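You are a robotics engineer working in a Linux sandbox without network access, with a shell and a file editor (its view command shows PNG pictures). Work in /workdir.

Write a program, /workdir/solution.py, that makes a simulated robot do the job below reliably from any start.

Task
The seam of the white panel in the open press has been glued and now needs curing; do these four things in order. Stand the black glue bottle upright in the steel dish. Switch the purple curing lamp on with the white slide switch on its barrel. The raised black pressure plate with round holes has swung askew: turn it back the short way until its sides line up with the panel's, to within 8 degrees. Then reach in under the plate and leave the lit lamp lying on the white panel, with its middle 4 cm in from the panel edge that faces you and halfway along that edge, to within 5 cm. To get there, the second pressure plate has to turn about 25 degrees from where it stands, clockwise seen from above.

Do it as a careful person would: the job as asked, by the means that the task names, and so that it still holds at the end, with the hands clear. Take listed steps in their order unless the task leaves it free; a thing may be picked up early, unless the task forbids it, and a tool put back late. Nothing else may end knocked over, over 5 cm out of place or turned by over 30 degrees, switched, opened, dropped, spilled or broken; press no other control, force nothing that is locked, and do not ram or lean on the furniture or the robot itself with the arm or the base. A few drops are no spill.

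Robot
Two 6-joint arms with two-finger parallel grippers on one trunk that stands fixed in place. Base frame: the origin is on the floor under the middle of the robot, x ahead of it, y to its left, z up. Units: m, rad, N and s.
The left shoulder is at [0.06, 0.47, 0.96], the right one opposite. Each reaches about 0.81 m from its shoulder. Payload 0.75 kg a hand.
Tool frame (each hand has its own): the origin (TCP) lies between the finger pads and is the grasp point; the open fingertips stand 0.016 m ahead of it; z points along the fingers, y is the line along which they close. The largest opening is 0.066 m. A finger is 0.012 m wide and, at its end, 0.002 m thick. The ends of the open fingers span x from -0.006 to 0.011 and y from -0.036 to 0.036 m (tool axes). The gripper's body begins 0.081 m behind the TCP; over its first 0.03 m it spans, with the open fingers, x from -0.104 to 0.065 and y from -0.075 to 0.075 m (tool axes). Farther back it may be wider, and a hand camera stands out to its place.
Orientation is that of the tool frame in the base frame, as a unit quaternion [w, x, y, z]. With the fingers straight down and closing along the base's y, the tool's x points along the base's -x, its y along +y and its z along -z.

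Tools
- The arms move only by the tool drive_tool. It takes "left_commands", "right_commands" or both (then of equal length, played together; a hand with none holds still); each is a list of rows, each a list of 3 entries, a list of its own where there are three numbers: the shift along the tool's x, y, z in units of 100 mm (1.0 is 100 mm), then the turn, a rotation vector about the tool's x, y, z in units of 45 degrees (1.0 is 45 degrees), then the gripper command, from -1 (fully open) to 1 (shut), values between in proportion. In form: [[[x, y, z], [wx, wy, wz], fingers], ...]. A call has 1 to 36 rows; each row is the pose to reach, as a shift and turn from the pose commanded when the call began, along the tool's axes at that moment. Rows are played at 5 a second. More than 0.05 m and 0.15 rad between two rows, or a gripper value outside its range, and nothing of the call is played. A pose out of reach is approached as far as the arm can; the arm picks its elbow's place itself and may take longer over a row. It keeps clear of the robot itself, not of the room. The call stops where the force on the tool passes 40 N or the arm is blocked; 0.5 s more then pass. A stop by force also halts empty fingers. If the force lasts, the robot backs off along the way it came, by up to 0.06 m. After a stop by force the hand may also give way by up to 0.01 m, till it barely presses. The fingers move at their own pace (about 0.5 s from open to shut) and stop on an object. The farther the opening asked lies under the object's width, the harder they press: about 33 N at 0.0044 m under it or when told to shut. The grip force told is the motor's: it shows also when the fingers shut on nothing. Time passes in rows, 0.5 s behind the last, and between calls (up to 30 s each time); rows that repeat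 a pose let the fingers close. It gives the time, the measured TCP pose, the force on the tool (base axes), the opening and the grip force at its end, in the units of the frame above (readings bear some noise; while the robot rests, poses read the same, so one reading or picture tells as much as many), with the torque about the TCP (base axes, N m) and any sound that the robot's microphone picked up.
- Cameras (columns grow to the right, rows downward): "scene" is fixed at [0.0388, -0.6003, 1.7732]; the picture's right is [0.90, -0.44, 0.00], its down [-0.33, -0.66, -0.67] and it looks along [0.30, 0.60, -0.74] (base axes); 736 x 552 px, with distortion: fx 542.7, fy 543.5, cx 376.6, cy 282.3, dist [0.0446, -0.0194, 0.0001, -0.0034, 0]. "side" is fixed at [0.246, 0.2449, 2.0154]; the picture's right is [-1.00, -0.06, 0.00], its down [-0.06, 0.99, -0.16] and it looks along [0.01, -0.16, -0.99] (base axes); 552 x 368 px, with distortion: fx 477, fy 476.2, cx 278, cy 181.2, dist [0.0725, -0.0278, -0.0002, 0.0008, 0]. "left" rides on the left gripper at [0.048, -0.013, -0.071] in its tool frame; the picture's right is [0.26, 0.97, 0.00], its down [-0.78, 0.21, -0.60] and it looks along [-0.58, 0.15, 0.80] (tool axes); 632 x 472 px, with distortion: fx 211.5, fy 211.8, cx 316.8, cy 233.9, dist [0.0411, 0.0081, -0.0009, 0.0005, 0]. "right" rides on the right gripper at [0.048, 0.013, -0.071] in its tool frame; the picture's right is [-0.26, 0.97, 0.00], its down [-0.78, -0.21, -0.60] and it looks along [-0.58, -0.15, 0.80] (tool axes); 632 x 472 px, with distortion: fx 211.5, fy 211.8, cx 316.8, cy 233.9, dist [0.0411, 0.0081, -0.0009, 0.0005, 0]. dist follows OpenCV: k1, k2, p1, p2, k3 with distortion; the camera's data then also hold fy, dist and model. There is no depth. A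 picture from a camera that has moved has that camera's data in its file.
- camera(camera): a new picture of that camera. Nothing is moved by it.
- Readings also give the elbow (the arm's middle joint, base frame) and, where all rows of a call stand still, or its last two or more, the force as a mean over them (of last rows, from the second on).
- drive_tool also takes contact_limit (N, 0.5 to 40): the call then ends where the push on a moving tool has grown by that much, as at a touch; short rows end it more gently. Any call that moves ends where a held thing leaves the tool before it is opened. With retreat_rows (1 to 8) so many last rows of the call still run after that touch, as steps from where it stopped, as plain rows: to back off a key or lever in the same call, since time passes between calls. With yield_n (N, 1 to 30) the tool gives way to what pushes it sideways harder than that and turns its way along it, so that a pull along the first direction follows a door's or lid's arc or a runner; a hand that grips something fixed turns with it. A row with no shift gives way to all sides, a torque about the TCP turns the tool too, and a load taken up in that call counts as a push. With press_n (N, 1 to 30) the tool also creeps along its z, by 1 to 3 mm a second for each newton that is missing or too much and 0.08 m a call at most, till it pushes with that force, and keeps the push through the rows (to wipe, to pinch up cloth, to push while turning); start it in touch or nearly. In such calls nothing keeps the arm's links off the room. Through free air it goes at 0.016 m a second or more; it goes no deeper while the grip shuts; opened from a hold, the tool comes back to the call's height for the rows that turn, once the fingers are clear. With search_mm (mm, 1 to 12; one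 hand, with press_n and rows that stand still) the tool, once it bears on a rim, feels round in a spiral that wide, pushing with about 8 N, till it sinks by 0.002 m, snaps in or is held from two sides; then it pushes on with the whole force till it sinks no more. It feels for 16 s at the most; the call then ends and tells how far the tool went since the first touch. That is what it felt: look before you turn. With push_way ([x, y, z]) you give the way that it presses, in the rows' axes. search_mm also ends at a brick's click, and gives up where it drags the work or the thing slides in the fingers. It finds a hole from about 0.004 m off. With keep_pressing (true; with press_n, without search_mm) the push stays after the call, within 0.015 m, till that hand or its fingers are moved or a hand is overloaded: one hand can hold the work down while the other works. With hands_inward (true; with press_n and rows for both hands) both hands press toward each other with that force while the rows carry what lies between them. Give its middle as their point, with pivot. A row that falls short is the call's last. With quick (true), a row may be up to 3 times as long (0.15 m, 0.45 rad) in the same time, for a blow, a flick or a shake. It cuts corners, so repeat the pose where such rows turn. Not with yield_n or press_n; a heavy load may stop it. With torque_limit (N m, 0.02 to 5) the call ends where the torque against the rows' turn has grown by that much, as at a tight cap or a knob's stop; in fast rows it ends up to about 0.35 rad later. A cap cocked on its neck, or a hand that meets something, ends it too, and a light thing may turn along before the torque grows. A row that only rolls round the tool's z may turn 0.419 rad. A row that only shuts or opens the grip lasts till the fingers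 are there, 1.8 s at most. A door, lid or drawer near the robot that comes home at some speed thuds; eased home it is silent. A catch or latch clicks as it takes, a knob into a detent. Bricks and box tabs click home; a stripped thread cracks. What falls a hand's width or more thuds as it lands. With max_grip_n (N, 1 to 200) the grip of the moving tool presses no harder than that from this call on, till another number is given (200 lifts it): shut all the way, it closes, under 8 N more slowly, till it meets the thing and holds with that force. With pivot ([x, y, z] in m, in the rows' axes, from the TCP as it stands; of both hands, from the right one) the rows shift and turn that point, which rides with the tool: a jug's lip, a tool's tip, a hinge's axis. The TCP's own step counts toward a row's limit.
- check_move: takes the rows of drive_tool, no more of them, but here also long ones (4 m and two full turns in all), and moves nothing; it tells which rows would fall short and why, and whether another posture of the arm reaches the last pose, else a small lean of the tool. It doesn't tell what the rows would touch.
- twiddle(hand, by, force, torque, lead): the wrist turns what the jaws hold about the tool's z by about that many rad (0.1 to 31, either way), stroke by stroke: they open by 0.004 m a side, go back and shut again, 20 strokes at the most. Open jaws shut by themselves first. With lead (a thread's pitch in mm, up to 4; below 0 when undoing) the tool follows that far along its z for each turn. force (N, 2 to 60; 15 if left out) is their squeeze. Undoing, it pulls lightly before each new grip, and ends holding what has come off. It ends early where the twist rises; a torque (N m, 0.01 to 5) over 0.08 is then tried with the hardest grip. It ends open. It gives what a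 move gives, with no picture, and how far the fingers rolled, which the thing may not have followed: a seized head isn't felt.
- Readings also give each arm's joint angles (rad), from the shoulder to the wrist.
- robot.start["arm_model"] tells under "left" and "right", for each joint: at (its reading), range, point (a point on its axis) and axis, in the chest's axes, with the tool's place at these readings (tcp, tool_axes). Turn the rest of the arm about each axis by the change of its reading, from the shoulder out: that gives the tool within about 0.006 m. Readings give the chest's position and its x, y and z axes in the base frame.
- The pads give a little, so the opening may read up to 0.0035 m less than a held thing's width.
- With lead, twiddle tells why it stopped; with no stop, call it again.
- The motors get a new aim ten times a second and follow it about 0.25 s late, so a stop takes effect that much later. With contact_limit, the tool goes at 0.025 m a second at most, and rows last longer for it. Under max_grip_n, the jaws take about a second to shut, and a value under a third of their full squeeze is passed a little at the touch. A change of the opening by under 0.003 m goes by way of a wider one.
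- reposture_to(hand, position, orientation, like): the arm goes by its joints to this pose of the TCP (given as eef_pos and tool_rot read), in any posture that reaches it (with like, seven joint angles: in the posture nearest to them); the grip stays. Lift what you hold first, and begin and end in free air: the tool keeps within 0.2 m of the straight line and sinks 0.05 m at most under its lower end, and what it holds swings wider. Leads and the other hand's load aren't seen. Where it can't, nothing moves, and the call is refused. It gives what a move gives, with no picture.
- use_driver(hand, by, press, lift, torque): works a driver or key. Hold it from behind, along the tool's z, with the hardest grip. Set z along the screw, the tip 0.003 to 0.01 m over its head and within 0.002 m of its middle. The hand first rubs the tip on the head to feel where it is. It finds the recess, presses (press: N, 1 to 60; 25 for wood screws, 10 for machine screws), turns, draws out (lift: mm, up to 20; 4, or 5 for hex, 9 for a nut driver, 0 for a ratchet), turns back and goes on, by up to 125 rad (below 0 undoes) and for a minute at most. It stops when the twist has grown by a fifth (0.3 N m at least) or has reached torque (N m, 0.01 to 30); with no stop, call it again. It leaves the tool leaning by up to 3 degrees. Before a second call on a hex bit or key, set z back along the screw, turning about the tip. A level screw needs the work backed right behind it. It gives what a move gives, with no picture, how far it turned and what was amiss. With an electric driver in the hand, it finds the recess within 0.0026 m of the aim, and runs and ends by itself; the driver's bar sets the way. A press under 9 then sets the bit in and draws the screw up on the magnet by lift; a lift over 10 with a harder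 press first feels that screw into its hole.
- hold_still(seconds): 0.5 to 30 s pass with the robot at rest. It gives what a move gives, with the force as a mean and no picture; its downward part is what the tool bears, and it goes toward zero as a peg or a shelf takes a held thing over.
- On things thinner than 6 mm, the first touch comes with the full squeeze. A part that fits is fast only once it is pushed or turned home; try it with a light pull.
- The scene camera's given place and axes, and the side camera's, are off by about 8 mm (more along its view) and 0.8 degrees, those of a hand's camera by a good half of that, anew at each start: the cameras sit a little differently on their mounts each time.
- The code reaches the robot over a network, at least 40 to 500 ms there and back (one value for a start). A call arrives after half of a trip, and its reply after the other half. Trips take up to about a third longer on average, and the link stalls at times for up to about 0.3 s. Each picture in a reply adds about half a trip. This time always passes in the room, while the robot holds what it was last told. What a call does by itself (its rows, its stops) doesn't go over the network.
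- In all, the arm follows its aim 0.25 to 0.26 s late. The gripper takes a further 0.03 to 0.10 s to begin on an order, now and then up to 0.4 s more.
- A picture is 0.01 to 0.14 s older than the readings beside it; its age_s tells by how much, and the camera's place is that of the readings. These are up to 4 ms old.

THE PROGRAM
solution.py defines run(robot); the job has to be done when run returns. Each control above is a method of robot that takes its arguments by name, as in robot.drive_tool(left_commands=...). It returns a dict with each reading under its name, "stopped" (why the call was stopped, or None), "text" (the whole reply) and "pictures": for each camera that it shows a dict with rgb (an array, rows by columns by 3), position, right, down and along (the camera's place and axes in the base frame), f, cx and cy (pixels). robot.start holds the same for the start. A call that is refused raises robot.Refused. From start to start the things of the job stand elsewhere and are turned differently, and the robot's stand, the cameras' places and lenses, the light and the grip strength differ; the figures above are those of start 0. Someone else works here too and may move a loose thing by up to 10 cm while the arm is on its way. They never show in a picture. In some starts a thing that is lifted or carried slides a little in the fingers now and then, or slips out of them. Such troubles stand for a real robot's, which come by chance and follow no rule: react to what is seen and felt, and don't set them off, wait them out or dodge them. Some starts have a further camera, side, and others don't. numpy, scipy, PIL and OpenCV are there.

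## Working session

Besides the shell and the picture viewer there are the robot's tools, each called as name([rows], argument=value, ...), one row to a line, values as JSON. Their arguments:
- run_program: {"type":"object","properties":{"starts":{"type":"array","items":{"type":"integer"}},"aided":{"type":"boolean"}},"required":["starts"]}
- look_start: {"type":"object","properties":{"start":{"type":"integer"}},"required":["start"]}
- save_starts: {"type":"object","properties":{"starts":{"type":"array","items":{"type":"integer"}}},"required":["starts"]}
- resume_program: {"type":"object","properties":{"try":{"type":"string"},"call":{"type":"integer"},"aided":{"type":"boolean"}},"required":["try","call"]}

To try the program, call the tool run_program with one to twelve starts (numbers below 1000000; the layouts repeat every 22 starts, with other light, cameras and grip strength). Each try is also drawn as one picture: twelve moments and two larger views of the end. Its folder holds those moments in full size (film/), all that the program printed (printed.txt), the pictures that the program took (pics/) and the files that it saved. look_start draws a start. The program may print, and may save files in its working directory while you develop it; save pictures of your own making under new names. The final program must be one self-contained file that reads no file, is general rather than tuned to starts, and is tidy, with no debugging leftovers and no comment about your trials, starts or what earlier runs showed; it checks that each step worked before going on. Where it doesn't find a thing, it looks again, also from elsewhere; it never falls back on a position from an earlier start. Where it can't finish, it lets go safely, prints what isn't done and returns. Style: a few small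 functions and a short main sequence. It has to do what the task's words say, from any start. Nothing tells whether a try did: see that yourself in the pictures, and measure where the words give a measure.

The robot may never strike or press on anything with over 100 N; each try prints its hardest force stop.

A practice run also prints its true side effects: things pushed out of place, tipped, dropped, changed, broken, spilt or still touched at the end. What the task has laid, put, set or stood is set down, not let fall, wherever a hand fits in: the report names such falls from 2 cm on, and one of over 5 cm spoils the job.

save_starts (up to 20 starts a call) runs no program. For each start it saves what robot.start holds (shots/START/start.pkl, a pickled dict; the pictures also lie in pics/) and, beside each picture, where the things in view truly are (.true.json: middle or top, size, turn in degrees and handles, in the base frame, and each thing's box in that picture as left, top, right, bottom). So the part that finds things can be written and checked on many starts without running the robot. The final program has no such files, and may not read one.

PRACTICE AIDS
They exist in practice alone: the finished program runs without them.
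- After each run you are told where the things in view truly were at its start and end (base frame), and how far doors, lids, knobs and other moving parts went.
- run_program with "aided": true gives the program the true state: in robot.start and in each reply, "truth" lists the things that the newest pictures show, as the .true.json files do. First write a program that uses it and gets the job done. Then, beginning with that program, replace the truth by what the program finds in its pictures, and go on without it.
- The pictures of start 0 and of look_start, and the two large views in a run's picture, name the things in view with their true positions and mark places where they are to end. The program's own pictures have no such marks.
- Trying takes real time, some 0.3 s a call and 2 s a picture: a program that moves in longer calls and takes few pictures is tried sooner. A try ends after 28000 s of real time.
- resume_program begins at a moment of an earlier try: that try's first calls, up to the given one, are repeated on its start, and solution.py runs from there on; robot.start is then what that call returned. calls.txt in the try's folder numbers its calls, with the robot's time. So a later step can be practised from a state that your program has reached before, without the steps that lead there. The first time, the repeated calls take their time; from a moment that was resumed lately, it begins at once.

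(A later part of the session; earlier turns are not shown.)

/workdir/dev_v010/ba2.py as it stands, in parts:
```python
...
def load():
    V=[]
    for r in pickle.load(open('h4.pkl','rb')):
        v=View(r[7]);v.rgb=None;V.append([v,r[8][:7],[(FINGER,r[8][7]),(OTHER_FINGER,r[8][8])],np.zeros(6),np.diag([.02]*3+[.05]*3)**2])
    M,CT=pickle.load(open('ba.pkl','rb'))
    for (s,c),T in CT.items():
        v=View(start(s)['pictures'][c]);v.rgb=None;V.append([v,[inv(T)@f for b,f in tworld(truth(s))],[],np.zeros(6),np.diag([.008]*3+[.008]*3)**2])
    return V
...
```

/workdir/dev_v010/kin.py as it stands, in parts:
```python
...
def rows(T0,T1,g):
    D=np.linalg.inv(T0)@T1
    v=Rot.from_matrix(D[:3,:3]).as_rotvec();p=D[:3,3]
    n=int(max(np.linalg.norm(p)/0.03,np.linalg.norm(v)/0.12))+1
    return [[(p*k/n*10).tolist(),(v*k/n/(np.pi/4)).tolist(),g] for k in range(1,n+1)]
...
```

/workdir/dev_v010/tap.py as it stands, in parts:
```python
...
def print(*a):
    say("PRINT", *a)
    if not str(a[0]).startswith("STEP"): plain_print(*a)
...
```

```bash
cd /workdir/dev; sed -n 1,270p p7_task.py
```

```text
# ---------------------------------------------------------------- looking around

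FINDERS = {LAMP: find_lamp, DISH: find_dish, BOTTLE: find_bottle, PLATE: find_plate}
MIDDLES = {LAMP: (0, 0, 0.02), BOTTLE: (0, 0, 0.06), DISH: (0, 0, 0.04), PLATE: (-PLATE_HALF, 0, PLATE_Z)}
TABLE_SPOTS = {"left": [(-0.15, 0.27), (-0.17, 0.1), (-0.02, 0.27), (-0.18, -0.05)],
               "right": [(-0.17, -0.06), (-0.2, -0.22), (-0.17, 0.1), (-0.17, 0.25)]}


def middle(body, places):
    return apply(places[body], np.array(MIDDLES[body]))[0]


def around_it(body, view, places):
    return [item for item in places.items() if item[0] is not body] + view.hiders


def in_sight(view, point, scene):
    point = apply(inv(view.pose), point)
    return np.linalg.norm(point) < 0.35 and view.shows(view.pixels(point), 20)[0] and first_hits(seen_from(view.pose, scene), point)[0][0] > 0.9


def follow_hold(arm, view):
    """Bring the pose of the held thing in the hand up to date."""
    body, inner = arm.held
    if arm.opening < 0.01:
        raise Setback("the thing has slipped out of the fingers")
    scene = around_it(body, view, arm.places)
    steady, slid = (locate(view, body, arm.tool(), (0.005, 0.001, 0.005, 0.02, turn, 0.02), scene, inner) for turn in (0.04, 0.2))
    frame, evidence = slid if slid[1] > steady[1] + 10 else steady
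    debug("hand", [steady[1], slid[1]], pose_vector(inv(arm.tool()) @ frame @ inv(inner)) * [1000, 1000, 1000, 57, 57, 57])
    if evidence > CONVINCING:
        arm.held = (body, inv(arm.tool()) @ frame)
    view.hiders.append((body, arm.tool() @ arm.held[1]))


def observe(arm, *wanted):
    """Look with a hand camera and bring the places and the hold up to date. The view's `seen` lists the bodies found."""
    view, places = arm.look(), arm.places
    view.seen, in_hand = [], [hand.held[0] for hand in (arm, arm.other) if hand.held]
    if arm.held:
        follow_hold(arm, view)
    for body, find in FINDERS.items():
        if arm.calibrated and body not in in_hand:
            scene = around_it(body, view, places)
            widely = body in wanted or body not in places or in_sight(view, middle(body, places), scene)
            frame = find(view, scene, places.get(body), widely)
            if frame is not None:
                debug("seen", body, frame, places)
                places[body] = frame
                view.seen.append(body)
    return view


def viewpoint(arm, target, distance, avoid=()):
    """A posture from which the hand camera shows a point well, away from earlier camera positions."""
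    yaw, pitch, roll, scale = choices(np.radians(range(-100, 101, 20)), np.radians(range(5, 96, 15)), [0, np.pi], [0.85, 1, 1.25])
    tools = aim(np.zeros(3), yaw, pitch, roll)
    sight = apply(arm.mount, unit(np.array([0, -0.45, 1])) * distance * scale[:, None])
    tools[:, :3, 3] = target - np.einsum("nij,nj->ni", tools[:, :3, :3], sight)
    eyes, joints = (tools @ arm.mount)[:, :3, 3], arm.reach(tools)
    hiders = [(body, arm.places[body]) for body in (PRESS, PLATE)] + arm.other.bodies()
    probes = target + 0.05 * np.r_[np.eye(3), -np.eye(3)[:2]] + 0.005 * UP
    shown = np.mean([first_hits(seen_from(pose(probe), hiders), eyes - probe)[0] > 1 for probe in probes], 0)
    worth = 3 * shown - 2 * abs(unit(eyes - target)[:, 2] - 0.7) - 0.1 * abs(joints - arm.joints).sum(1)
    for eye in avoid:
        worth -= 2 * np.exp(-(np.linalg.norm(eyes - eye, axis=1) / 0.1) ** 2)
    room = arm.clearance(joints)
    if room.max() < 0.025:
        raise NoWay(f"the {arm.name} hand has no place to look from")
    return joints[np.argmax(np.where(room >= 0.025, worth, -np.inf))]


def scan(arm, *wanted):
    """Look with one hand from one place after another until each wanted body has been seen afresh; gives those not seen."""
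    missing, eyes = set(wanted), []
    spots = [np.r_[spot, TABLE_Z + 0.03] for spot in TABLE_SPOTS[arm.name]]
    arm.grip(OPEN)
    for count in range(len(spots) + 2):
        known = [middle(body, arm.places) for body in wanted if body in missing and body in arm.places]
        try:
            arm.go(viewpoint(arm, known[0] if known and count < 2 else spots[count % len(spots)], 0.24, eyes))
        except NoWay:
            continue
        view = observe(arm, *missing)
        eyes.append(view.pose[:3, 3])
        missing -= set(view.seen)
        if not missing:
            break
    return missing


def survey(arm, *wanted):
    """See the wanted bodies afresh, with one hand's camera or else the other's."""
    for hand in (arm, arm.other):
        hand.other.park()
        wanted = scan(hand, *wanted)
        if not wanted:
            return
    raise Setback("a thing is nowhere to be seen")


def nearest_arm(arms, body):
    places = arms[0].places
    if body not in places:
        return arms[body is LAMP]
    return min(arms, key=lambda arm: np.linalg.norm(arm.shoulder[:2, 3] - places[body][:2, 3]))


# ---------------------------------------------------------------- picking up and putting down


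class Grips:
    """Ways to take a body: tool poses in its frame before and after the fingers have aligned it, and their drawbacks."""

    def __init__(self, body, before, after, costs, width, opening, standoff):
        self.body, self.before, self.after, self.costs = body, before, after, costs
        self.width, self.opening, self.standoff = width, opening, standoff


class Goals:
    """Poses at which a body may be put, their drawbacks, the height to come down from, and what it may stand in."""

    def __init__(self, frames, costs, hover, touching=()):
        self.frames, self.costs, self.hover, self.touching = frames, costs, hover, list(touching)


def bottle_grips():
    height, yaw, pitch, roll, short = choices([0.06, 0.074], np.radians(range(0, 360, 10)), np.radians([8, 14, 20, 26, 32, 40, 48]), [0, np.pi], [0, 0.006])
    tools = aim(height[:, None] * UP, yaw, pitch, roll)
    tools[:, :3, 3] -= short[:, None] * tools[:, :3, 2]
    return Grips(BOTTLE, tools, tools, 0.6 * short + 0.005 * abs(pitch - 0.5), 0.045, OPEN, 0.06)


def lamp_grips(spots, pitches, ends):
    along, pitch, end, roll, lean, skew = choices(spots, np.radians(pitches), ends, [0, np.pi], [-0.22, 0, 0.22], [-0.25, 0, 0.25])
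    points = np.c_[along, 0 * along, 0.004 + 0.016 * np.sin(pitch) + 0.006 * np.cos(pitch)]
    after, before = aim(points, end, pitch, roll), spin(2, skew) @ spin(0, lean) @ aim(np.zeros(3), end, pitch, roll)
    before[:, :3, 3] = points + 0.012 * abs(lean)[:, None] * UP
    return Grips(LAMP, before, after, 0.04 * abs(lean) + 0.02 * abs(skew) + 0.006 * (along > 0.04), 0.024, 0.048, 0.045)


def pick_room(arm, grips, frame):
    """The room that each grip leaves on the way in; fingertips close to the support count as little room."""
    tools, floor = frame @ grips.before, apply(frame, grips.body.skin)[:, 2].min()
    contact = dict(opening=grips.opening, touching=[grips.body], floor=floor)
    tips = apply(tools, box((-0.0017, 0.0079), (-grips.opening / 2, grips.opening / 2), [0.016]))[..., 2].min(1)
    return np.min([arm.room(tools, backed(tools, grips.standoff / 2), **contact),
                   arm.room(backed(tools, grips.standoff), **contact) + 0.004, 8 * (tips - floor) + 0.005], 0)


def put_room(arm, grips, hold, goals):
    tools = goals.frames @ hold
    contact = dict(opening=grips.opening, held=(grips.body, inv(hold)), touching=goals.touching, floor=goals.frames[:, 2, 3].min())
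    return np.minimum(arm.room(tools, raised(tools, goals.hover), **contact), arm.room(backed(tools, grips.standoff), **contact))


def best_goal(arm, grips, hold, goals, start, needed):
    """The worth and the pose of the roomiest goal that the wrist comes to from a tool pose without winding round."""
    room = put_room(arm, grips, hold, goals)
    winding = abs(arm.reach(goals.frames @ hold) - arm.reach(start)).max(1)
    worth = np.where((room > needed) & ((winding < 2.6) | (grips.body is LAMP)), room - goals.costs - 0.002 * winding, -np.inf)
    return worth.max(), goals.frames[np.argmax(worth)]


def plan_move(arms, grips, goals, needed):
    """The arm and the grip's index that bring a body to one of the goals with most room, or None."""
    frame, options = arms[0].places[grips.body], []
    for arm in arms:
        room = pick_room(arm, grips, frame)
        order = [index for index in np.argsort(grips.costs - room) if room[index] > needed]
        for index in order[:20] + order[20::1 + len(order) // 30]:
            worth, goal = best_goal(arm, grips, grips.after[index], goals, frame @ grips.after[index], needed)
            if worth > -np.inf:
                options.append((min(room[index], worth + 0.005) + 0.3 * worth - grips.costs[index], arm, index, goal))
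    for worth, arm, index, goal in sorted(options, key=lambda option: -option[0])[:8]:
        hold = grips.after[index]
        try:
            ends = arm.reach(np.array([raised(frame @ grips.before[index], 0.008), raised(goal @ hold, goals.hover)]))
            arm.route(*ends, opening=grips.width, held=(grips.body, inv(hold)), floor=TABLE_Z)
            debug("plan", arm, worth, frame @ grips.before[index], goal)
            return arm, index
        except Setback:
            continue
    return None


def approach(arm, body, pose_on_body, opening, standoff):
    """Bring the tool to a standoff from its pose on a body, and see that the body is still where it was."""
    arm.other.park()
    planned = arm.places[body]
    arm.grip(opening)
    arm.go(arm.reach(standoff(planned @ pose_on_body)))
    view = observe(arm, body)
    if body not in view.seen:
        raise Setback("the thing is not in front of the hand")
    if np.linalg.norm(pose_vector(inv(planned) @ arm.places[body]) * [1, 1, 1, 0.08, 0.08, 0.08]) > 0.02:
        raise Setback("the thing has been moved")
    return view


def pick_up(arm, grips, index):
    body, places = grips.body, arm.places
    approach(arm, body, grips.before[index], grips.opening, lambda tool: backed(tool, grips.standoff))
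    tool = places[body] @ grips.before[index]
    arm.settle(backed(tool, grips.standoff / 2), 0.003)
    arm.settle(tool)
    arm.grip(0)
    debug("grip", arm)
    if abs(arm.opening - grips.width) > 0.007:
        raise Setback("the fingers missed")
    arm.held = (body, inv(grips.after[index]))
    del places[body]
    arm.glide(raised(arm.tool(), 0.008))


def still_there(witness, bodies):
    """Whether a free hand's camera finds the bodies where they were."""
    before = dict(witness.places)
    if bodies and scan(witness, *bodies):
        raise Setback("the place to put the thing is not to be seen")
    return all(as_before(witness.places[body], before[body]) for body in bodies)


def touch_down(arm, tool, hover):
    """Lower the held body by feel from above a tool pose; says whether it rests level at about that pose."""
    arm.settle(raised(tool, hover), 0.004)
    eased = arm.press_down(tool, 5, 0.02)
    if eased is not None and arm.tool()[2, 3] < tool[2, 3] + 0.012:
        arm.drive([eased])
        observe(arm)
        if (arm.tool() @ arm.held[1])[2, 2] > 0.985:
            return True
    arm.glide(raised(tool, hover))
    return False


def put_down(arm, grips, goals_now):
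    """Carry the held body to the best of the goals, looking again on the way; set it down and draw back."""
    for _ in range(10):
        observe(arm)
        goals, hold = goals_now(), inv(arm.held[1])
        worth, goal = best_goal(arm, grips, hold, goals, arm.tool(), -0.002)
        if worth == -np.inf:
            raise Setback("there is no room to put the thing down")
        above = raised(goal @ hold, goals.hover)
        if arm.miss(above) > 0.015:
            arm.go(arm.reach(above), 0.6 if arm.miss(above) > 0.16 else 1, floor=TABLE_Z)
        elif still_there(arm.other, goals.touching) and touch_down(arm, goal @ hold, goals.hover):
            arm.held, arm.places[grips.body] = None, unspun(goal) if grips.body is BOTTLE else goal
            arm.grip(grips.opening)
            arm.glide(backed(arm.tool(), grips.standoff))
            return
        else:
            arm.other.park()
    raise Setback("the thing does not get to its place")


def move(arms, grips, goals_now, needed):
    """Take a body to one of the goals if there is a way with the needed room; says whether there was."""
    plan = plan_move(arms, grips, goals_now(), needed)
    if plan:
        pick_up(plan[0], grips, plan[1])
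        put_down(plan[0], grips, goals_now)
    return bool(plan)


# ---------------------------------------------------------------- the four steps

LAMP_GOAL = np.array([-PANEL_HALF + 0.04, 0.0])
```

```bash
cd /workdir/dev; sed -n 271,520p p7_task.py; cat dbg.py tap.py build.sh fl.py ed.py
```

```text
BOTTLE_GRIPS = bottle_grips()
REAR_GRIPS = lamp_grips([-0.06], [40, 44, 48, 53], [0])
ANY_GRIPS = lamp_grips([-0.062, -0.04, -0.015, 0.01, 0.028, 0.053], [40, 46, 53, 62, 75, 90], [0, np.pi])


def stand_bottle(arms):
    """Each step looks first: it says whether its part of the job is done, and if not, works at it."""
    places = arms[0].places

    def in_dish():
        frames = places[DISH] @ raised(spin(2, headings(30)), DISH_FLOOR)
        return Goals(frames, np.zeros(len(frames)), 0.055, [DISH])

    survey(nearest_arm(arms, BOTTLE), BOTTLE, DISH, *([] if LAMP in places else [LAMP]))
    if places[BOTTLE][2, 2] > 0.97 and np.linalg.norm((places[BOTTLE] - places[DISH])[:2, 3]) < 0.045:
        return True
    if not move(arms, BOTTLE_GRIPS, in_dish, 0.002):
        raise Setback("no way to take the bottle")


def fetch_lamp(arms):
    """Lay the lamp out in the open, turned so that a hand can take it from behind and bring it to the panel."""
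    frames = flat_poses([-0.21, -0.23], np.arange(-0.25, 0.21, 0.05), TABLE_Z, np.radians(range(-100, 101, 20)))
    worth = np.full(len(frames), -np.inf)
    for arm, hold in itertools.product(arms, REAR_GRIPS.after[REAR_GRIPS.costs == 0][:6]):
        room = put_room(arm, REAR_GRIPS, hold, Goals(frames, 0, 0.02))
        winding = abs(arm.reach(frames @ hold) - arm.reach(flat_pose(*LAMP_GOAL, PANEL_Z + 0.015) @ hold)).max(1)
        worth = np.fmax(worth, np.where(room > 0.011, room - 0.004 * winding, np.nan))
    frames, worth = frames[worth > -1], worth[worth > -1]
    costs = 0.02 * np.linalg.norm((frames - arms[0].places[LAMP])[:, :2, 3], axis=1) + 0.7 * (0.02 - worth)
    if not len(frames) or not move(arms, ANY_GRIPS, lambda: Goals(frames, costs, 0.015), 0.002):
        raise Setback("no way to take the lamp")


def fingertip_poses(point, yaw, pitch, roll, push):
    """Tool poses with the shut fingers' foremost corner in the push direction at a point."""
    tools = aim(point, yaw, pitch, roll)
    corners = box((-0.0017, 0.0079), (-0.003, 0.003), [0.016])
    weights = np.exp((push @ tools[:, :3, :3]) @ corners.T / 0.001)
    tools[:, :3, 3] -= np.einsum("nij,nj->ni", tools[:, :3, :3], weights @ corners / weights.sum(1, keepdims=True))
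    return tools


def switch_is_on(view, places):
    slide = switch_slide(view, places[LAMP], around_it(LAMP, view, places))
    debug("switch", slide)
    return LAMP in view.seen and slide > 0.8


def plan_switch(arms):
    """The arm, and the tool's pose on the lamp, that press on the switch with most room, or None."""
    lamp = arms[0].places[LAMP]
    yaw, pitch, roll = np.radians(choices(range(0, 360, 15), [50, 60, 70, 80], range(0, 360, 30)))
    tools = fingertip_poses((SWITCH_OFF, 0, SWITCH_TOP), yaw, pitch, roll, -UP)
    eyes = (tools @ arms[0].mount)[:, :3, 3]
    costs = 0.015 * (1.4 - pitch) + 0.02 * (1 - unit(eyes)[:, 2])
    rooms = np.array([np.minimum(arm.room(lamp @ tools, lamp @ flat_pose(0.015, 0) @ tools, opening=0, touching=[LAMP], floor=TABLE_Z),
                                 arm.room(raised(lamp @ tools, 0.035), opening=OPEN, touching=[LAMP])) for arm in arms])
    which, index = np.unravel_index(np.argmax(np.where(rooms > 0.01, rooms - costs, -1)), rooms.shape)
    debug("plan", arms[which], rooms[which, index], lamp @ tools[index], lamp)
    return (arms[which], tools[index]) if rooms[which, index] > 0.01 else None


def stroke_switch(arm, on_switch):
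    """Press the shut fingertips on the switch and draw them toward the lamp's tip."""
    tool, way = arm.places[LAMP] @ on_switch, arm.places[LAMP][:3, 0]
    arm.grip(0)
    arm.settle(raised(tool, 0.012))
    if arm.press_down(tool, 13, 0.007) is None:
        raise Setback("the fingers missed the switch")
    start = arm.tool()
    for _ in range(7):
        left = SWITCH_TRAVEL + 0.005 - (arm.tool() - start)[:3, 3] @ way
        if left > 0.001:
            arm.glide(pose(way * min(left, 0.005)) @ arm.tool())
    arm.glide(raised(arm.tool(), 0.05))
    arm.grip(OPEN)


def light_lamp(arms):
    places = arms[0].places
    survey(nearest_arm(arms, LAMP), LAMP)
    plan = plan_switch(arms)
    if not plan:
        return fetch_lamp(arms)
    arm, on_switch = plan
    view = approach(arm, LAMP, on_switch, OPEN, lambda tool: raised(tool, 0.035))
    for _ in range(2):
        if LAMP in view.seen and not switch_is_on(view, places):
            stroke_switch(arm, on_switch)
            view = observe(arm, LAMP)
    return switch_is_on(view, places)


def push_plate(arms, goal):
    """Push the near side of the plate, at the end that stands out, as far as turns it to an angle; gives the arm."""
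    places = arms[0].places
    askew = yaw_of(places[PLATE])
    yaw, pitch, roll = np.radians(choices(range(-30, 31, 10), [0, 10, 20], range(0, 360, 45)))
    tools = fingertip_poses((-PLATE_TOUCH, 0.095 * np.sign(askew), PLATE_Z), yaw, pitch, roll, np.array([1.0, 0, 0]))
    before = places[PLATE] @ flat_pose(-0.035, 0) @ tools
    rooms = np.array([arm.room(before, places[PLATE] @ tools, opening=0, touching=[PLATE]) for arm in arms])
    rooms[np.isnan([arm.reach(tools).sum(1) for arm in arms])] = -1
    which, index = np.unravel_index(np.argmax(rooms - 0.01 * abs(yaw) - 0.01 * abs(pitch - 0.2)), rooms.shape)
    arm, tool = arms[which], tools[index]
    debug("plan", arm, rooms[which][index], tool, np.eye(4))
    arm.other.park()
    arm.grip(0)
    arm.go(arm.reach(before[index]))
    observe(arm)
    arm.settle(places[PLATE] @ flat_pose(-0.01, 0) @ tool)
    for turn in np.r_[np.linspace(askew, goal, 2 + int(abs(askew) / 0.08))[1:], goal, goal]:
        if (spin(2, turn) @ tool - arm.tool())[0, 3] > 0.0015:
            arm.glide(spin(2, turn) @ tool, 0.006)
            debug("push", arm, spin(2, turn) @ tool)
        places[PLATE] = spin(2, turn)
    arm.glide(flat_pose(-0.05, 0) @ arm.tool())
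    return arm


def square_plate(arms):
    """Push and look until the plate is square; what one push falls short or goes too far is made up for in the next."""
    places, further = arms[0].places, 0.0
    for _ in range(3):
        askew = yaw_of(places[PLATE])
        survey(push_plate(arms, -further * np.sign(askew)) if abs(askew) > np.radians(3) else nearest_arm(arms, LAMP), PLATE)
        if abs(yaw_of(places[PLATE])) < np.radians(3):
            break
        further = np.clip(further + yaw_of(places[PLATE]) * np.sign(askew), -0.1, 0.1)
    return abs(yaw_of(places[PLATE])) < np.radians(5)


def lay_lamp(arms):
    places = arms[0].places

    def on_panel():
        frames = flat_poses(LAMP_GOAL[0] + np.array([0, 0.005]), LAMP_GOAL[1:], PANEL_Z, np.radians(range(-40, 41, 10)))
        return Goals(frames, 0.003 * abs(frames[:, 1, 0]) - 0.5 * (frames[:, 0, 3] - LAMP_GOAL[0]), 0.015)

    survey(nearest_arm(arms, LAMP), LAMP)
    if abs(places[LAMP][2, 3] - PANEL_Z) < 0.012 and np.linalg.norm(places[LAMP][:2, 3] - LAMP_GOAL) < 0.035:
        return True
    if not move(arms, REAR_GRIPS, on_panel, 0.01):
        fetch_lamp(arms)
        survey(nearest_arm(arms, LAMP), LAMP)
        if not move(arms, REAR_GRIPS, on_panel, 0.002):
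            raise Setback("no way to bring the lamp to the panel")


# ---------------------------------------------------------------- setting up, recovering, the main sequence

FIXED = ("scene", "side")


def let_go(arm):
    """Set down what the hand still holds at the nearest free spot of the table, and draw the hand back."""
    if arm.held:
        body, frame = arm.held[0], arm.tool() @ arm.held[1]
        grips, spots = BOTTLE_GRIPS if body is BOTTLE else ANY_GRIPS, table_lattice(0.04, 8)
        with suppress(Setback):
            arm.drive([arm.command] * 3)
            put_down(arm, grips, lambda: Goals(spots, 0.05 * np.linalg.norm((spots - frame)[:, :2, 3], axis=1), 0.015))
    if arm.held:
        with suppress(Setback):
            if arm.opening > 0.01:
                arm.press_down(arm.tool(), 5, 0.25)
        body, frame = arm.held[0], arm.tool() @ arm.held[1]
        arm.held, arm.places[body] = None, levelled(frame, TABLE_Z)
        arm.grip(grips.opening)
    if arm.clearance(arm.joints[None])[0] < 0.015:
        arm.grip(max(arm.fingers, 0.048) if arm.opening > 0.005 else 0)
        ways = np.array([backed(arm.tool(), 0.04), raised(arm.tool(), 0.04), flat_pose(-0.04, 0) @ arm.tool()])
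        arm.glide(ways[np.argmax(arm.clearance(arm.reach(ways)))])


def find_press(arms):
    """Find the press with the fixed cameras, or else with all cameras after swinging the hands inward."""
    robot, places = arms[0].robot, arms[0].places
    names = [name for name in FIXED if name in robot.start["pictures"]]
    for _ in range(3):
        hiders = arms[0].bodies() + arms[1].bodies()
        fits = [fit_press(View(robot.camera(camera=name)["pictures"][name]), hiders, 0.008 if name in FIXED else 0.04) for name in names]
        quality, press, askew = max(fits, key=lambda fit: fit[0])
        debug("press", quality, press[:2, 3], np.degrees(askew))
        if quality > 35:
            places.update({STAND: inv(press), PLATE: spin(2, askew)})
            return True
        names = list(robot.start["pictures"])
        for arm in arms:
            arm.follow([arm.joints - [0.2 * arm.side, 0.05, 0, 0, 0.1, 0]], 0.02)
    return False


def take_bearings(arms):
    """Find the press, and have each hand's camera find out from it where the hand truly is."""
    if PLATE not in arms[0].places and not find_press(arms):
        raise Setback("the press is not to be seen")
    for arm in arms:
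        if not arm.calibrated:
            arm.park()
            observe(arm)
        if not arm.calibrated:
            scan(arm, PLATE)
    return all(arm.calibrated for arm in arms)


def carry_out(step, arms):
    """Repeat a step until it finds its part done, getting clear after each setback; says whether it did."""
    for _ in range(10):
        try:
            if step(arms):
                return True
        except Setback as setback:
            print(f"Setback: {setback}.")
            for arm in arms:
                with suppress(Setback):
                    let_go(arm)
    return False


STEPS = [("finding the press", take_bearings), ("standing the glue bottle in the dish", stand_bottle),
         ("switching the lamp on", light_lamp), ("lining the plate up with the panel", square_plate),
         ("laying the lamp on the panel", lay_lamp)]


def run(robot):
    places = {PRESS: np.eye(4), STAND: np.eye(4)}
    arms = [Arm(robot, name, places) for name in ("left", "right")]
    arms[0].other, arms[1].other = arms[1], arms[0]
    for number, (name, step) in enumerate(STEPS):
        debug("step", name)
        if not carry_out(step, arms):
            print("Not done:", "; ".join(name for name, _ in STEPS[number:]))
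            break
    for arm in arms:
        with suppress(Setback):
            if arm.calibrated:
                arm.park()

import pickle
LOG = []
NAMES = {LAMP: "lamp", BOTTLE: "bottle", DISH: "dish", PLATE: "plate"}
def say(*a):
    LOG.append(("say", " ".join(map(str, a))))
def ypr(T):
    return Rotation.from_matrix(T[:3, :3] @ TOOL_AXES[:3, :3].T).as_euler("ZYX", degrees=True).round()
def debug(kind, *a):
    if kind == "look":
        arm, view, before, found, share = a
        d = pose_vector(inv(before) @ arm.tool())
        LOG.append(("view", arm.name, view.pose, view.hiders and [(0, f) for _, f in view.hiders], {NAMES.get(b, "press" if b is PRESS else "stand"): f for b, f in arm.places.items()}, arm.held and (NAMES[arm.held[0]], arm.tool() @ arm.held[1]), arm.tool()))
        say("look", sum(e[0] == "view" for e in LOG) - 1, arm.name[0], arm.tool()[:3, 3].round(3), ypr(arm.tool()), "d", round(np.linalg.norm(d[:3]) * 1000, 1), round(np.linalg.norm(d[3:]) * 57.3, 1), round(found), round(share, 2))
    elif kind == "settle":
        say("settle", a[2], round(a[0].miss(a[1]) * 1000, 1), (a[0].friction * 1000).round())
    elif kind == "route":
        if len(a[2]) > 2: say("route", a[1], len(a[2]))
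    elif kind == "plan":
        say("plan", a[0].name, round(a[1] * 1000), a[2][:3, 3].round(3), ypr(a[2]), "to", a[3][:3, 3].round(3), round(np.degrees(yaw_of(a[3]))))
    elif kind == "seen":
        b, f, places = a
        say("  seen", NAMES[b], f[:3, 3].round(3), round(np.degrees(yaw_of(f)), 1), round(f[2, 2], 2))
    elif kind == "down":
        say("down", ((a[0].tool()[:3, 3] - a[1]) * 1000).round(1), round(a[2] * 1000))
    elif kind == "push":
        say("push", ((a[0].tool() - a[1])[:3, 3] * 1000).round(1))
    elif kind == "step":
        say("PRINT STEP", a[0])
    elif kind == "grip":
        say("grip", a[0].opening)
    elif kind == "plate":
        say("    plate", round(a[0]), round(np.degrees(yaw_of(a[1])), 1))
    elif kind in ("bottle", "lamp", "dish"):
        say("    " + kind, *[np.round(v, 2).tolist() for v in a])
    else:
        say(kind, *[np.round(v, 1 if kind == "hand" else 2).tolist() for v in a])
class Tap:
    def __init__(self, robot):
        self.robot, self.start, self.truth = robot, robot.start, robot.start.get("truth")
        self.Refused = robot.Refused
    def __getattr__(self, name):
        def call(**k):
            r = getattr(self.robot, name)(**k)
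            LOG.append((name, k, r))
            if r.get("truth"): self.truth = r["truth"]
            if r.get("stopped"): say("STOPPED", r["text"][:400])
            return r
        return call
def named(things):
    o = {}
    for t in things:
        for k, n in dict(bottle='glue bottle', dish='dish', lamp='curing lamp', plate='pressure plate', panel='cover panel', switch='lamp switch').items():
            if t['name'].endswith(n): o[k] = t
    return o
def true_places(things):
    tr = named(things); base = inv(flat_pose(*tr['panel']['centre'][:2]))
    places = {PRESS: np.eye(4), STAND: base, PLATE: flat_pose(0, 0, 0, np.radians(tr['plate']['now']))}
    for k, b in (('bottle', BOTTLE), ('dish', DISH), ('lamp', LAMP)):
        if k in tr: places[b] = base @ flat_pose(*tr[k]['centre'][:2], .8, np.radians(tr[k]['yaw']))
    return places

plain_run, plain_print = run, print
def print(*a):
    say("PRINT", *a)
    if not str(a[0]).startswith("STEP"): plain_print(*a)
def run(robot):
    try:
        plain_run(Tap(robot))
    finally:
        pickle.dump((robot.start, LOG), open("log.pkl", "wb"))
        open("say.txt", "w").write("\n".join(e[1] for e in LOG if e[0] == "say"))
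#!/bin/sh
cd /workdir/dev; cat p1_geom.py p2_model.py p3_vision.py p4_kin.py p5_arm.py p6_find.py p7_task.py dbg.py tap.py "$@" > ../solution.py
# fl.py RUN N : the drive calls before each "down" line (N of them)
import pickle,sys,numpy as np
np.set_printoptions(linewidth=200,suppress=True,precision=3)
st,L=pickle.load(open(f'/workdir/runs/{sys.argv[1]}/log.pkl','rb'));n=int(sys.argv[2]);C=[]
for e in L:
    if e[0]=='drive_tool': C.append(e)
    if e[0]=='say' and e[1].startswith('down') and (len(sys.argv)<4 or sys.argv[3] in e[1]):
        print(e[1])
        for c in C[-n:]:
            h='right' if 'right_commands' in c[1] else 'left';rows=c[1][h+'_commands'];r=c[2]
            print('  ',len(rows),np.round(np.array(rows[-1][0])*100,1),'|',r[h+'_eef_pos'],r[h+'_contact_force'],r[h+'_moment'],np.delete(r[h+'_joint angles'],2))
def sub(f,a,b):
    f='/workdir/dev/'+f;s=open(f).read();assert s.count(a)==1,(f,a,s.count(a));open(f,'w').write(s.replace(a,b))
def between(f,a,b,new):
    f='/workdir/dev/'+f;s=open(f).read();assert s.count(a)==1,(f,a,s.count(a));i=s.index(a);j=s.index(b,i+1) if b else len(s);open(f,'w').write(s[:i]+new+s[j:])
```

```bash
cd /workdir; cat runs/011_start10/say.txt | grep -v "^    " | cut -c1-260
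```

```text
PRINT STEP finding the press
press 206.15 [0.5, -0.01] 24.97
look 0 l [-0.229  0.361  1.151] [-15.  83.  11.] d 9.1 2.6 210 0.72
  seen lamp [-0.258 -0.024  0.798] 82.2 1.0
  seen dish [-0.07   0.234  0.8  ] 0.0 1.0
  seen bottle [-0.184  0.08   0.8  ] 0.0 1.0
look 1 r [-0.235 -0.351  1.151] [30. 83. -2.] d 3.0 3.0 257 0.81
  seen lamp [-0.264 -0.023  0.799] 81.9 1.0
PRINT STEP standing the glue bottle in the dish
look 2 l [-0.239  0.177  1.05 ] [-60.  66.  -0.] d 4.7 0.5 140 0.56
  seen lamp [-0.259 -0.025  0.799] 82.0 1.0
  seen dish [-0.072  0.232  0.8  ] 0.0 1.0
  seen bottle [-0.185  0.078  0.8  ] 0.0 1.0
route 0.022 7
plan left 27 [-0.185  0.078  0.874] [-10.  32.   0.] to [-0.072  0.232  0.812] -12
route 0.022 4
look 3 l [-0.235  0.091  0.902] [-10.  33.   0.] d 1.9 0.6 82 0.67
  seen dish [-0.074  0.23   0.8  ] 0.0 1.0
  seen bottle [-0.186  0.076  0.801] 0.0 1.0
settle 1 1.5 [ 3. 11.  7.  3.  6.  4.]
settle 1 1.3 [ 3. 11.  7.  3.  6.  4.]
grip 0.0437
look 4 l [-0.185  0.078  0.874] [-9. 33.  1.] d 0.0 0.0 16 0.94
hand [78.0, 77.9] [2.1, -0.2, -2.2, -0.5, -1.7, 0.7]
  seen dish [-0.084  0.228  0.8  ] 0.0 1.0
route 0.014 4
look 5 l [-0.141  0.208  0.963] [-15.  34.   2.] d 0.5 0.2 44 0.68
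hand [68.8, 69.6] [-0.1, 0.0, 0.2, -0.1, 0.1, 0.0]
route 0.022 3
look 6 l [-0.082  0.23   0.946] [-22.  33.  -1.] d 2.7 0.4 51 0.85
hand [68.9, 68.1] [-0.1, 0.1, -0.0, 0.0, -0.1, 0.0]
route 0.022 4
look 7 r [-0.22   0.09   0.928] [ 38.  20. 178.] d 12.8 1.3 86 0.68
  seen lamp [-0.263 -0.025  0.799] 81.6 1.0
  seen dish [-0.078  0.234  0.8  ] 0.0 1.0
settle 1 1.4 [ 3. 11.  7.  3.  6.  2.]
down [ 2.  -0.7  3.6] 10
look 8 l [-0.081  0.228  0.889] [-22.  34.  -0.] d 0.9 0.3 54 0.73
hand [75.0, 74.9] [0.1, -0.0, -0.4, 0.2, -1.7, -0.2]
route 0.022 4
route 0.022 3
look 9 l [-0.161  0.233  0.971] [ 1. 49.  0.] d 2.1 0.5 64 0.54
  seen dish [-0.07   0.234  0.8  ] 0.0 1.0
  seen bottle [-0.083  0.226  0.816] 0.0 1.0
PRINT STEP switching the lamp on
look 10 r [-0.287 -0.133  1.011] [80. 66.  0.] d 3.3 0.8 178 0.87
  seen lamp [-0.263 -0.027  0.8  ] 81.9 1.0
  seen dish [-0.078  0.236  0.8  ] 0.0 1.0
  seen bottle [-0.086  0.227  0.816] 0.0 1.0
plan right 30 [-0.263 -0.017  0.849] [ -53.   80. -150.] to [-0.263 -0.027  0.8  ] 82
look 11 r [-0.263 -0.019  0.88 ] [ -54.   80. -151.] d 1.2 0.4 123 0.84
  seen lamp [-0.264 -0.026  0.8  ] 81.8 1.0
switch 0.08
settle 1 1.9 [ 2. 11. 10.  3.  5.  4.]
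down [ 0.2  1.8 -1.3] 24
look 12 r [-0.262 -0.003  0.873] [ -65.   78. -161.] d 0.9 0.2 104 0.8
  seen lamp [-0.262 -0.019  0.8  ] 81.8 1.0
switch 0.93
switch 0.93
PRINT STEP lining the plate up with the panel
plan right 30 [-0.165  0.095  1.11 ] [ 0. 10.  0.] to [0. 0. 0.] 0
route 0.022 3
look 13 r [-0.226  0.002  1.105] [26. 11. -0.] d 3.3 0.5 171 0.74
  seen plate [0. 0. 0.] 23.9 1.0
settle 2 2.0 [ 3. 16. 10.  3.  4.  5.]
push [-3.3  1.8 -0.9]
push [-3.8  2.9 -0.8]
push [-3.3  1.5 -1.6]
push [-3.2  1.7 -1. ]
push [-3.   2.3 -0.9]
push [-2.9  1.7 -1.4]
push [-2.7  1.8 -1. ]
STOPPED t: 136.6
left_eef_pos: [0.2634, 0.3553, 1.1618]
left_tool_rot: [0.081, 0.263, 0.961, -0.026]
left_contact_force: [-0.2, -0.5, 2.9]
left_moment: [0.13, 0.32, 0.04]
left_opening: 0.0658
left_grip_force: 0.0
left_joint angles: [0.503, -0.464, 0.0, 1.681, 0.012, 1.758, -0.03]
left_elbow: [-0.0112, 0.5089, 1.2552]
right_eef_pos: [0.3386, 0.093, 1.1074]
right_tool_rot: [0.647, 0.009, 0.762, 0.017]
right
PRINT Setback: the right arm was stopped: stopped in row 1 (right hand): the force on the tool passed its limit at 40 N (the readings are from after the stop); the commanded pose is now the measured one.
STOPPED t: 138.2
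left_eef_pos: [0.2633, 0.3553, 1.1618]
left_tool_rot: [0.081, 0.263, 0.961, -0.026]
left_contact_force: [0.8, -0.6, 2.2]
left_moment: [0.2, 0.32, 0.05]
left_opening: 0.0658
left_grip_force: 0.0
left_joint angles: [0.503, -0.464, 0.0, 1.682, 0.012, 1.758, -0.03]
left_elbow: [-0.0112, 0.5089, 1.2552]
right_eef_pos: [0.3117, 0.0939, 1.1033]
right_tool_rot: [0.646, 0.006, 0.763, 0.007]
right_
look 14 r [-0.285 -0.047  1.268] [20. 50.  1.] d 0.9 0.2 201 0.75
  seen bottle [-0.082  0.23   0.818] 0.0 1.0
  seen plate [0. 0. 0.] 0.1 1.0
PRINT STEP laying the lamp on the panel
PRINT Setback: a move of the right arm was refused: row 1 steps farther than a row can; nothing moved.
look 15 r [-0.399  0.041  1.004] [-18.  51.   3.] d 3.9 0.2 252 0.82
  seen lamp [-0.259 -0.019  0.799] 81.6 1.0
  seen dish [-0.078  0.232  0.8  ] 0.0 1.0
  seen bottle [-0.088  0.226  0.816] 0.0 1.0
route 0.022 4
plan right 24 [-0.255  0.008  0.82 ] [82. 75. -0.] to [-0.23 -0.25  0.8 ] 100
look 16 r [-0.258  0.004  0.862] [84. 75.  2.] d 3.7 0.4 71 0.82
  seen lamp [-0.262 -0.018  0.8  ] 81.6 1.0
settle 2 0.8 [ 3. 18. 10.  3.  4.  5.]
settle 1 1.2 [ 3. 18. 10.  4.  5.  5.]
grip 0.0255
look 17 r [-0.259  0.009  0.822] [82. 76. -0.] d 0.0 0.0 23 0.73
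hand [105.2, 106.2] [1.2, -0.0, -0.2, -0.3, 0.2, 0.4]
route 0.022 5
look 18 r [-0.237 -0.145  0.829] [86. 75.  1.] d 0.0 0.0 18 0.55
hand [107.0, 106.9] [0.0, -0.0, 0.1, -0.0, -0.0, 0.0]
route 0.022 3
look 19 r [-0.238 -0.222  0.834] [100.  75.  -0.] d 2.7 0.4 81 0.92
hand [108.5, 108.5] [-0.0, 0.1, 0.1, -0.2, -0.1, -0.1]
settle 0 4.0 [ 3. 18. 10.  4.  5.  5.]
down [-0.1 -0.4 -1.2] 12
look 20 r [-0.235 -0.222  0.82 ] [98. 75. -1.] d 0.6 0.1 73 0.9
hand [105.7, 104.7] [-0.1, -0.0, -0.1, 0.0, 0.5, 0.1]
look 21 r [-0.242 -0.298  0.935] [81. 65.  1.] d 0.6 0.3 118 0.7
look 22 r [-0.4   -0.248  0.97 ] [   3.   32. -175.] d 3.9 0.7 211 0.92
  seen lamp [-0.228 -0.25   0.801] 98.8 1.0
  seen dish [-0.076  0.236  0.8  ] 0.0 1.0
  seen bottle [-0.087  0.226  0.817] 0.0 1.0
route 0.022 5
plan right 15 [-0.219 -0.31   0.82 ] [99. 40.  0.] to [-0.098  0.     0.986] 0
route 0.022 3
look 23 r [-0.208 -0.336  0.85 ] [97. 38. -2.] d 1.3 0.6 80 0.84
  seen lamp [-0.23 -0.25  0.8 ] 98.8 1.0
settle 1 1.9 [ 3. 18. 10.  4.  6.  5.]
settle 1 1.5 [ 3. 18. 10.  4.  6.  5.]
grip 0.0255
look 24 r [-0.223 -0.308  0.828] [99. 40.  0.] d 1.1 0.2 39 0.95
hand [60.4, 60.4] [2.1, -0.1, -1.3, -0.0, -0.6, -0.2]
route 0.022 4
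look 25 r [-0.215 -0.273  1.031] [37. 40.  2.] d 2.5 0.4 117 0.76
hand [79.6, 81.6] [0.7, 0.3, -0.6, 0.2, -1.3, 0.1]
  seen dish [-0.076  0.236  0.8  ] 0.0 1.0
route 0.022 4
look 26 r [-0.178 -0.159  1.074] [ 2. 37.  3.] d 0.9 0.2 120 0.75
hand [79.8, 80.8] [-0.0, -0.1, 0.2, -0.2, -0.5, -0.3]
look 27 r [-0.158 -0.064  1.054] [ 1. 40.  1.] d 3.0 0.1 129 0.91
hand [74.6, 74.7] [0.0, -0.0, -0.1, 0.1, 0.5, 0.1]
look 28 r [-1.540e-01  1.000e-03  1.021e+00] [-0. 42. -0.] d 0.8 0.0 97 0.93
hand [77.0, 76.7] [-0.3, -0.0, 0.3, -0.4, 2.1, 0.0]
settle 0 3.8 [ 3. 18. 10.  4.  6.  5.]
down [ 1.2 -0.3 -0.7] 16
look 29 r [-0.155  0.     1.006] [-0. 39.  0.] d 1.2 0.2 83 0.87
hand [73.0, 73.0] [0.2, 0.1, -0.2, 0.1, 0.1, 0.1]
look 30 r [-0.246 -0.05   1.17 ] [20. 50.  0.] d 0.4 0.3 271 0.87
  seen lamp [-0.098  0.     0.987] -0.3 1.0
  seen bottle [-0.085  0.227  0.818] 0.0 1.0
  seen plate [0. 0. 0.] 0.3 1.0
```

```bash
cd /workdir; cat > dev/dl.py <<'E'
# dl.py RUN text before after : drive calls around say lines containing text
import pickle,sys,numpy as np
np.set_printoptions(linewidth=220,suppress=True,precision=3)
st,L=pickle.load(open(f'/workdir/runs/{sys.argv[1]}/log.pkl','rb'));b,a=int(sys.argv[3]),int(sys.argv[4])
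idx=[i for i,e in enumerate(L) if e[0]=='say' and sys.argv[2] in e[1]]
show=sorted({j for i in idx for j in range(max(0,i-b),min(len(L),i+a+1))})
for j in show:
    c=L[j]
    if c[0]=='drive_tool':
        h='right' if 'right_commands' in c[1] else 'left';rows=c[1][h+'_commands'];r=c[2]
        print(j,h[0],len(rows),np.round(np.array(rows[0][0])*100,1),np.round(np.array(rows[-1][0])*100,1),np.round(np.array(rows[-1][1])*45,1),round(rows[-1][2],2),'|',r['t'],r[h+'_eef_pos'],r[h+'_contact_force'],r[h+'_opening'],np.delete(r[h+'_joint angles'],2),r['stopped'] and 'STOP')
    elif c[0]=='say': print(j,c[1][:150].replace('\n',' '))
E
python3 dev/dl.py 011_start10 STOPPED 24 12; cat runs/011_start10/printed.txt | cut -c1-400; grep -n "" runs/011_start10/calls.txt | sed -n 60,90p | cut -c1-250
```

```text
194 look 13 r [-0.226  0.002  1.105] [26. 11. -0.] d 3.3 0.5 171 0.74
195     lamp []
196     dish 0.0 [-0.36, -0.48] 0.0
197     bottle 1 []
198     plate 70 23.9
199   seen plate [0. 0. 0.] 23.9 1.0
200 r 3 [-1.4  3.5 14.8] [-8.9  4.  34.1] [ 2. -1.  0.] 1.0 | 117.6 [0.3047, 0.0078, 1.1167] [-4.8, -17.9, -3.7] 0.0 [ 1.405  0.192  1.693 -1.58   0.953  1.895] None
201 r 1 [ 8.2 -2.4  3.2] [ 8.2 -2.4  3.2] [ 1.2  0.8 -0.3] 1.0 | 118.5 [0.3066, 0.0082, 1.1093] [-1.6, -16.5, -1.5] 0.0 [ 1.403  0.206  1.689 -1.571  0.96   1.89 ] None
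202 settle 2 2.0 [ 3. 16. 10.  3.  4.  5.]
203 r 6 [-0.1  1.6  2.7] [-0.5  9.5 15.4] [ 2.8 -0.1  0.5] 1.0 | 120.5 [0.3134, 0.0252, 1.1073] [-6.0, -17.8, -1.6] 0.0 [ 1.403  0.284  1.581 -1.534  0.997  1.852] None
204 push [-3.3  1.8 -0.9]
205 r 7 [0.  2.9 0.1] [-1.6 11.1  7.8] [ 4.4 -0.4  0.7] 1.0 | 122.6 [0.3168, 0.0398, 1.107] [-5.4, -18.8, -2.4] 0.0 [ 1.419  0.375  1.447 -1.499  1.087  1.813] None
206 push [-3.8  2.9 -0.8]
207 r 8 [-0.3  1.1  1.3] [-2.   8.  10.1] [4.6 0.2 0.7] 1.0 | 124.9 [0.3205, 0.0523, 1.1078] [-7.9, -20.8, -4.2] 0.0 [ 1.426  0.468  1.292 -1.443  1.175  1.749] None
208 push [-3.3  1.5 -1.6]
209 r 9 [-0.4  0.9  1.5] [-3.6  7.8 12.2] [ 4.5 -0.6  0.7] 1.0 | 127.4 [0.3254, 0.066, 1.1078] [-10.0, -21.7, -5.2] 0.0 [ 1.429  0.572  1.115 -1.41   1.258  1.679] None
210 push [-3.2  1.7 -1. ]
211 r 11 [-0.3  1.   1. ] [-2.6  9.7 10.1] [ 4.3 -0.6  0.9] 1.0 | 130.2 [0.332, 0.0795, 1.1083] [-11.6, -25.6, -5.3] 0.0 [ 1.428  0.691  0.909 -1.391  1.335  1.604] None
212 push [-3.   2.3 -0.9]
213 r 17 [-0.2  0.7  0.8] [-2.2  9.1 10. ] [ 4.7 -0.3  0.9] 1.0 | 134.5 [0.3389, 0.0919, 1.1087] [-13.4, -31.9, -7.4] 0.0 [ 1.424  0.867  0.583 -1.368  1.436  1.464] None
214 push [-2.9  1.7 -1.4]
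215 r 1 [-3.2 -1.8  2.6] [-3.2 -1.8  2.6] [ 0.4 -0.6  0.8] 1.0 | 135.4 [0.3392, 0.0922, 1.1088] [-14.7, -31.4, -7.6] 0.0 [ 1.424  0.876  0.565 -1.368  1.442  1.464] None
216 push [-2.7  1.8 -1. ]
217 r 1 [-14.5  -4.5  -0.4] [-14.5  -4.5  -0.4] [-0.4 -0.4  0.5] 1.0 | 136.6 [0.3386, 0.093, 1.1074] [-0.4, -3.0, -1.0] 0.0 [ 1.426  0.876  0.583 -1.388  1.435  1.47 ] STOP
218 STOPPED t: 136.6 left_eef_pos: [0.2634, 0.3553, 1.1618] left_tool_rot: [0.081, 0.263, 0.961, -0.026] left_contact_force: [-0.2, -0.5, 2.9] left_moment
219 PRINT Setback: the right arm was stopped: stopped in row 1 (right hand): the force on the tool passed its limit at 40 N (the readings are from after t
220 r 4 [ -6.5  -2.2 -12.8] [ -6.3  -2.  -42.6] [ 0.  -0.2  0.6] 1.0 | 138.2 [0.3117, 0.0939, 1.1033] [-3.7, -25.0, -5.8] 0.0 [ 1.475  0.869  0.606 -1.395  1.489  1.478] STOP
221 STOPPED t: 138.2 left_eef_pos: [0.2633, 0.3553, 1.1618] left_tool_rot: [0.081, 0.263, 0.961, -0.026] left_contact_force: [0.8, -0.6, 2.2] left_moment:
222 r 4 [ 0. -0.  0.] [ 0. -0.  0.] [-0. -0. -0.] -1.0 | 140.1 [0.3119, 0.0943, 1.1046] [-3.4, -19.7, -4.8] 0.0658 [ 1.473  0.871  0.602 -1.395  1.489  1.473] None
223 r 9 [-33.1 -19.6 -10.4] [-160.1 -149.2 -122. ] [-17.2  40.3  -7.1] -1.0 | 142.7 [0.2198, -0.0526, 1.2692] [-0.1, 1.8, -6.1] 0.0658 [ 1.468  0.276  0.618 -0.646  1.819  0.869] None
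226 look 14 r [-0.285 -0.047  1.268] [20. 50.  1.] d 0.9 0.2 201 0.75
227     lamp []
228     dish 0.41 [0.15, -0.39] 0.13
229     bottle 1 [38]
230   seen bottle [-0.082  0.23   0.818] 0.0 1.0
231     plate 90 0.1
232   seen plate [0. 0. 0.] 0.1 1.0
233 PRINT STEP laying the lamp on the panel
Setback: the right arm was stopped: stopped in row 1 (right hand): the force on the tool passed its limit at 40 N (the readings are from after the stop); the commanded pose is now the measured one.
Setback: a move of the right arm was refused: row 1 steps farther than a row can; nothing moved.
60:60 99.4 s drive_tool
61:61 100.3 s drive_tool
62:62 101.1 s drive_tool
63:63 102.0 s drive_tool
64:64 102.9 s drive_tool
65:65 103.8 s drive_tool
66:66 105.5 s drive_tool
67:67 107.3 s drive_tool
68:68 107.5 s camera
69:69 110.4 s drive_tool
70:70 115.8 s drive_tool
71:71 116.0 s camera
72:72 117.6 s drive_tool
73:73 118.5 s drive_tool
74:74 120.5 s drive_tool
75:75 122.6 s drive_tool
76:76 124.9 s drive_tool
77:77 127.4 s drive_tool
78:78 130.2 s drive_tool
79:79 134.5 s drive_tool
80:80 135.4 s drive_tool
81:81 136.6 s drive_tool
82:82 138.2 s drive_tool
83:83 140.1 s drive_tool
84:84 142.7 s drive_tool
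85:85 142.8 s camera
86:86 146.7 s drive_tool
87:87 146.8 s camera
88:88 152.3 s drive_tool
89:89 158.0 s drive_tool
90:90 158.9 s drive_tool
```

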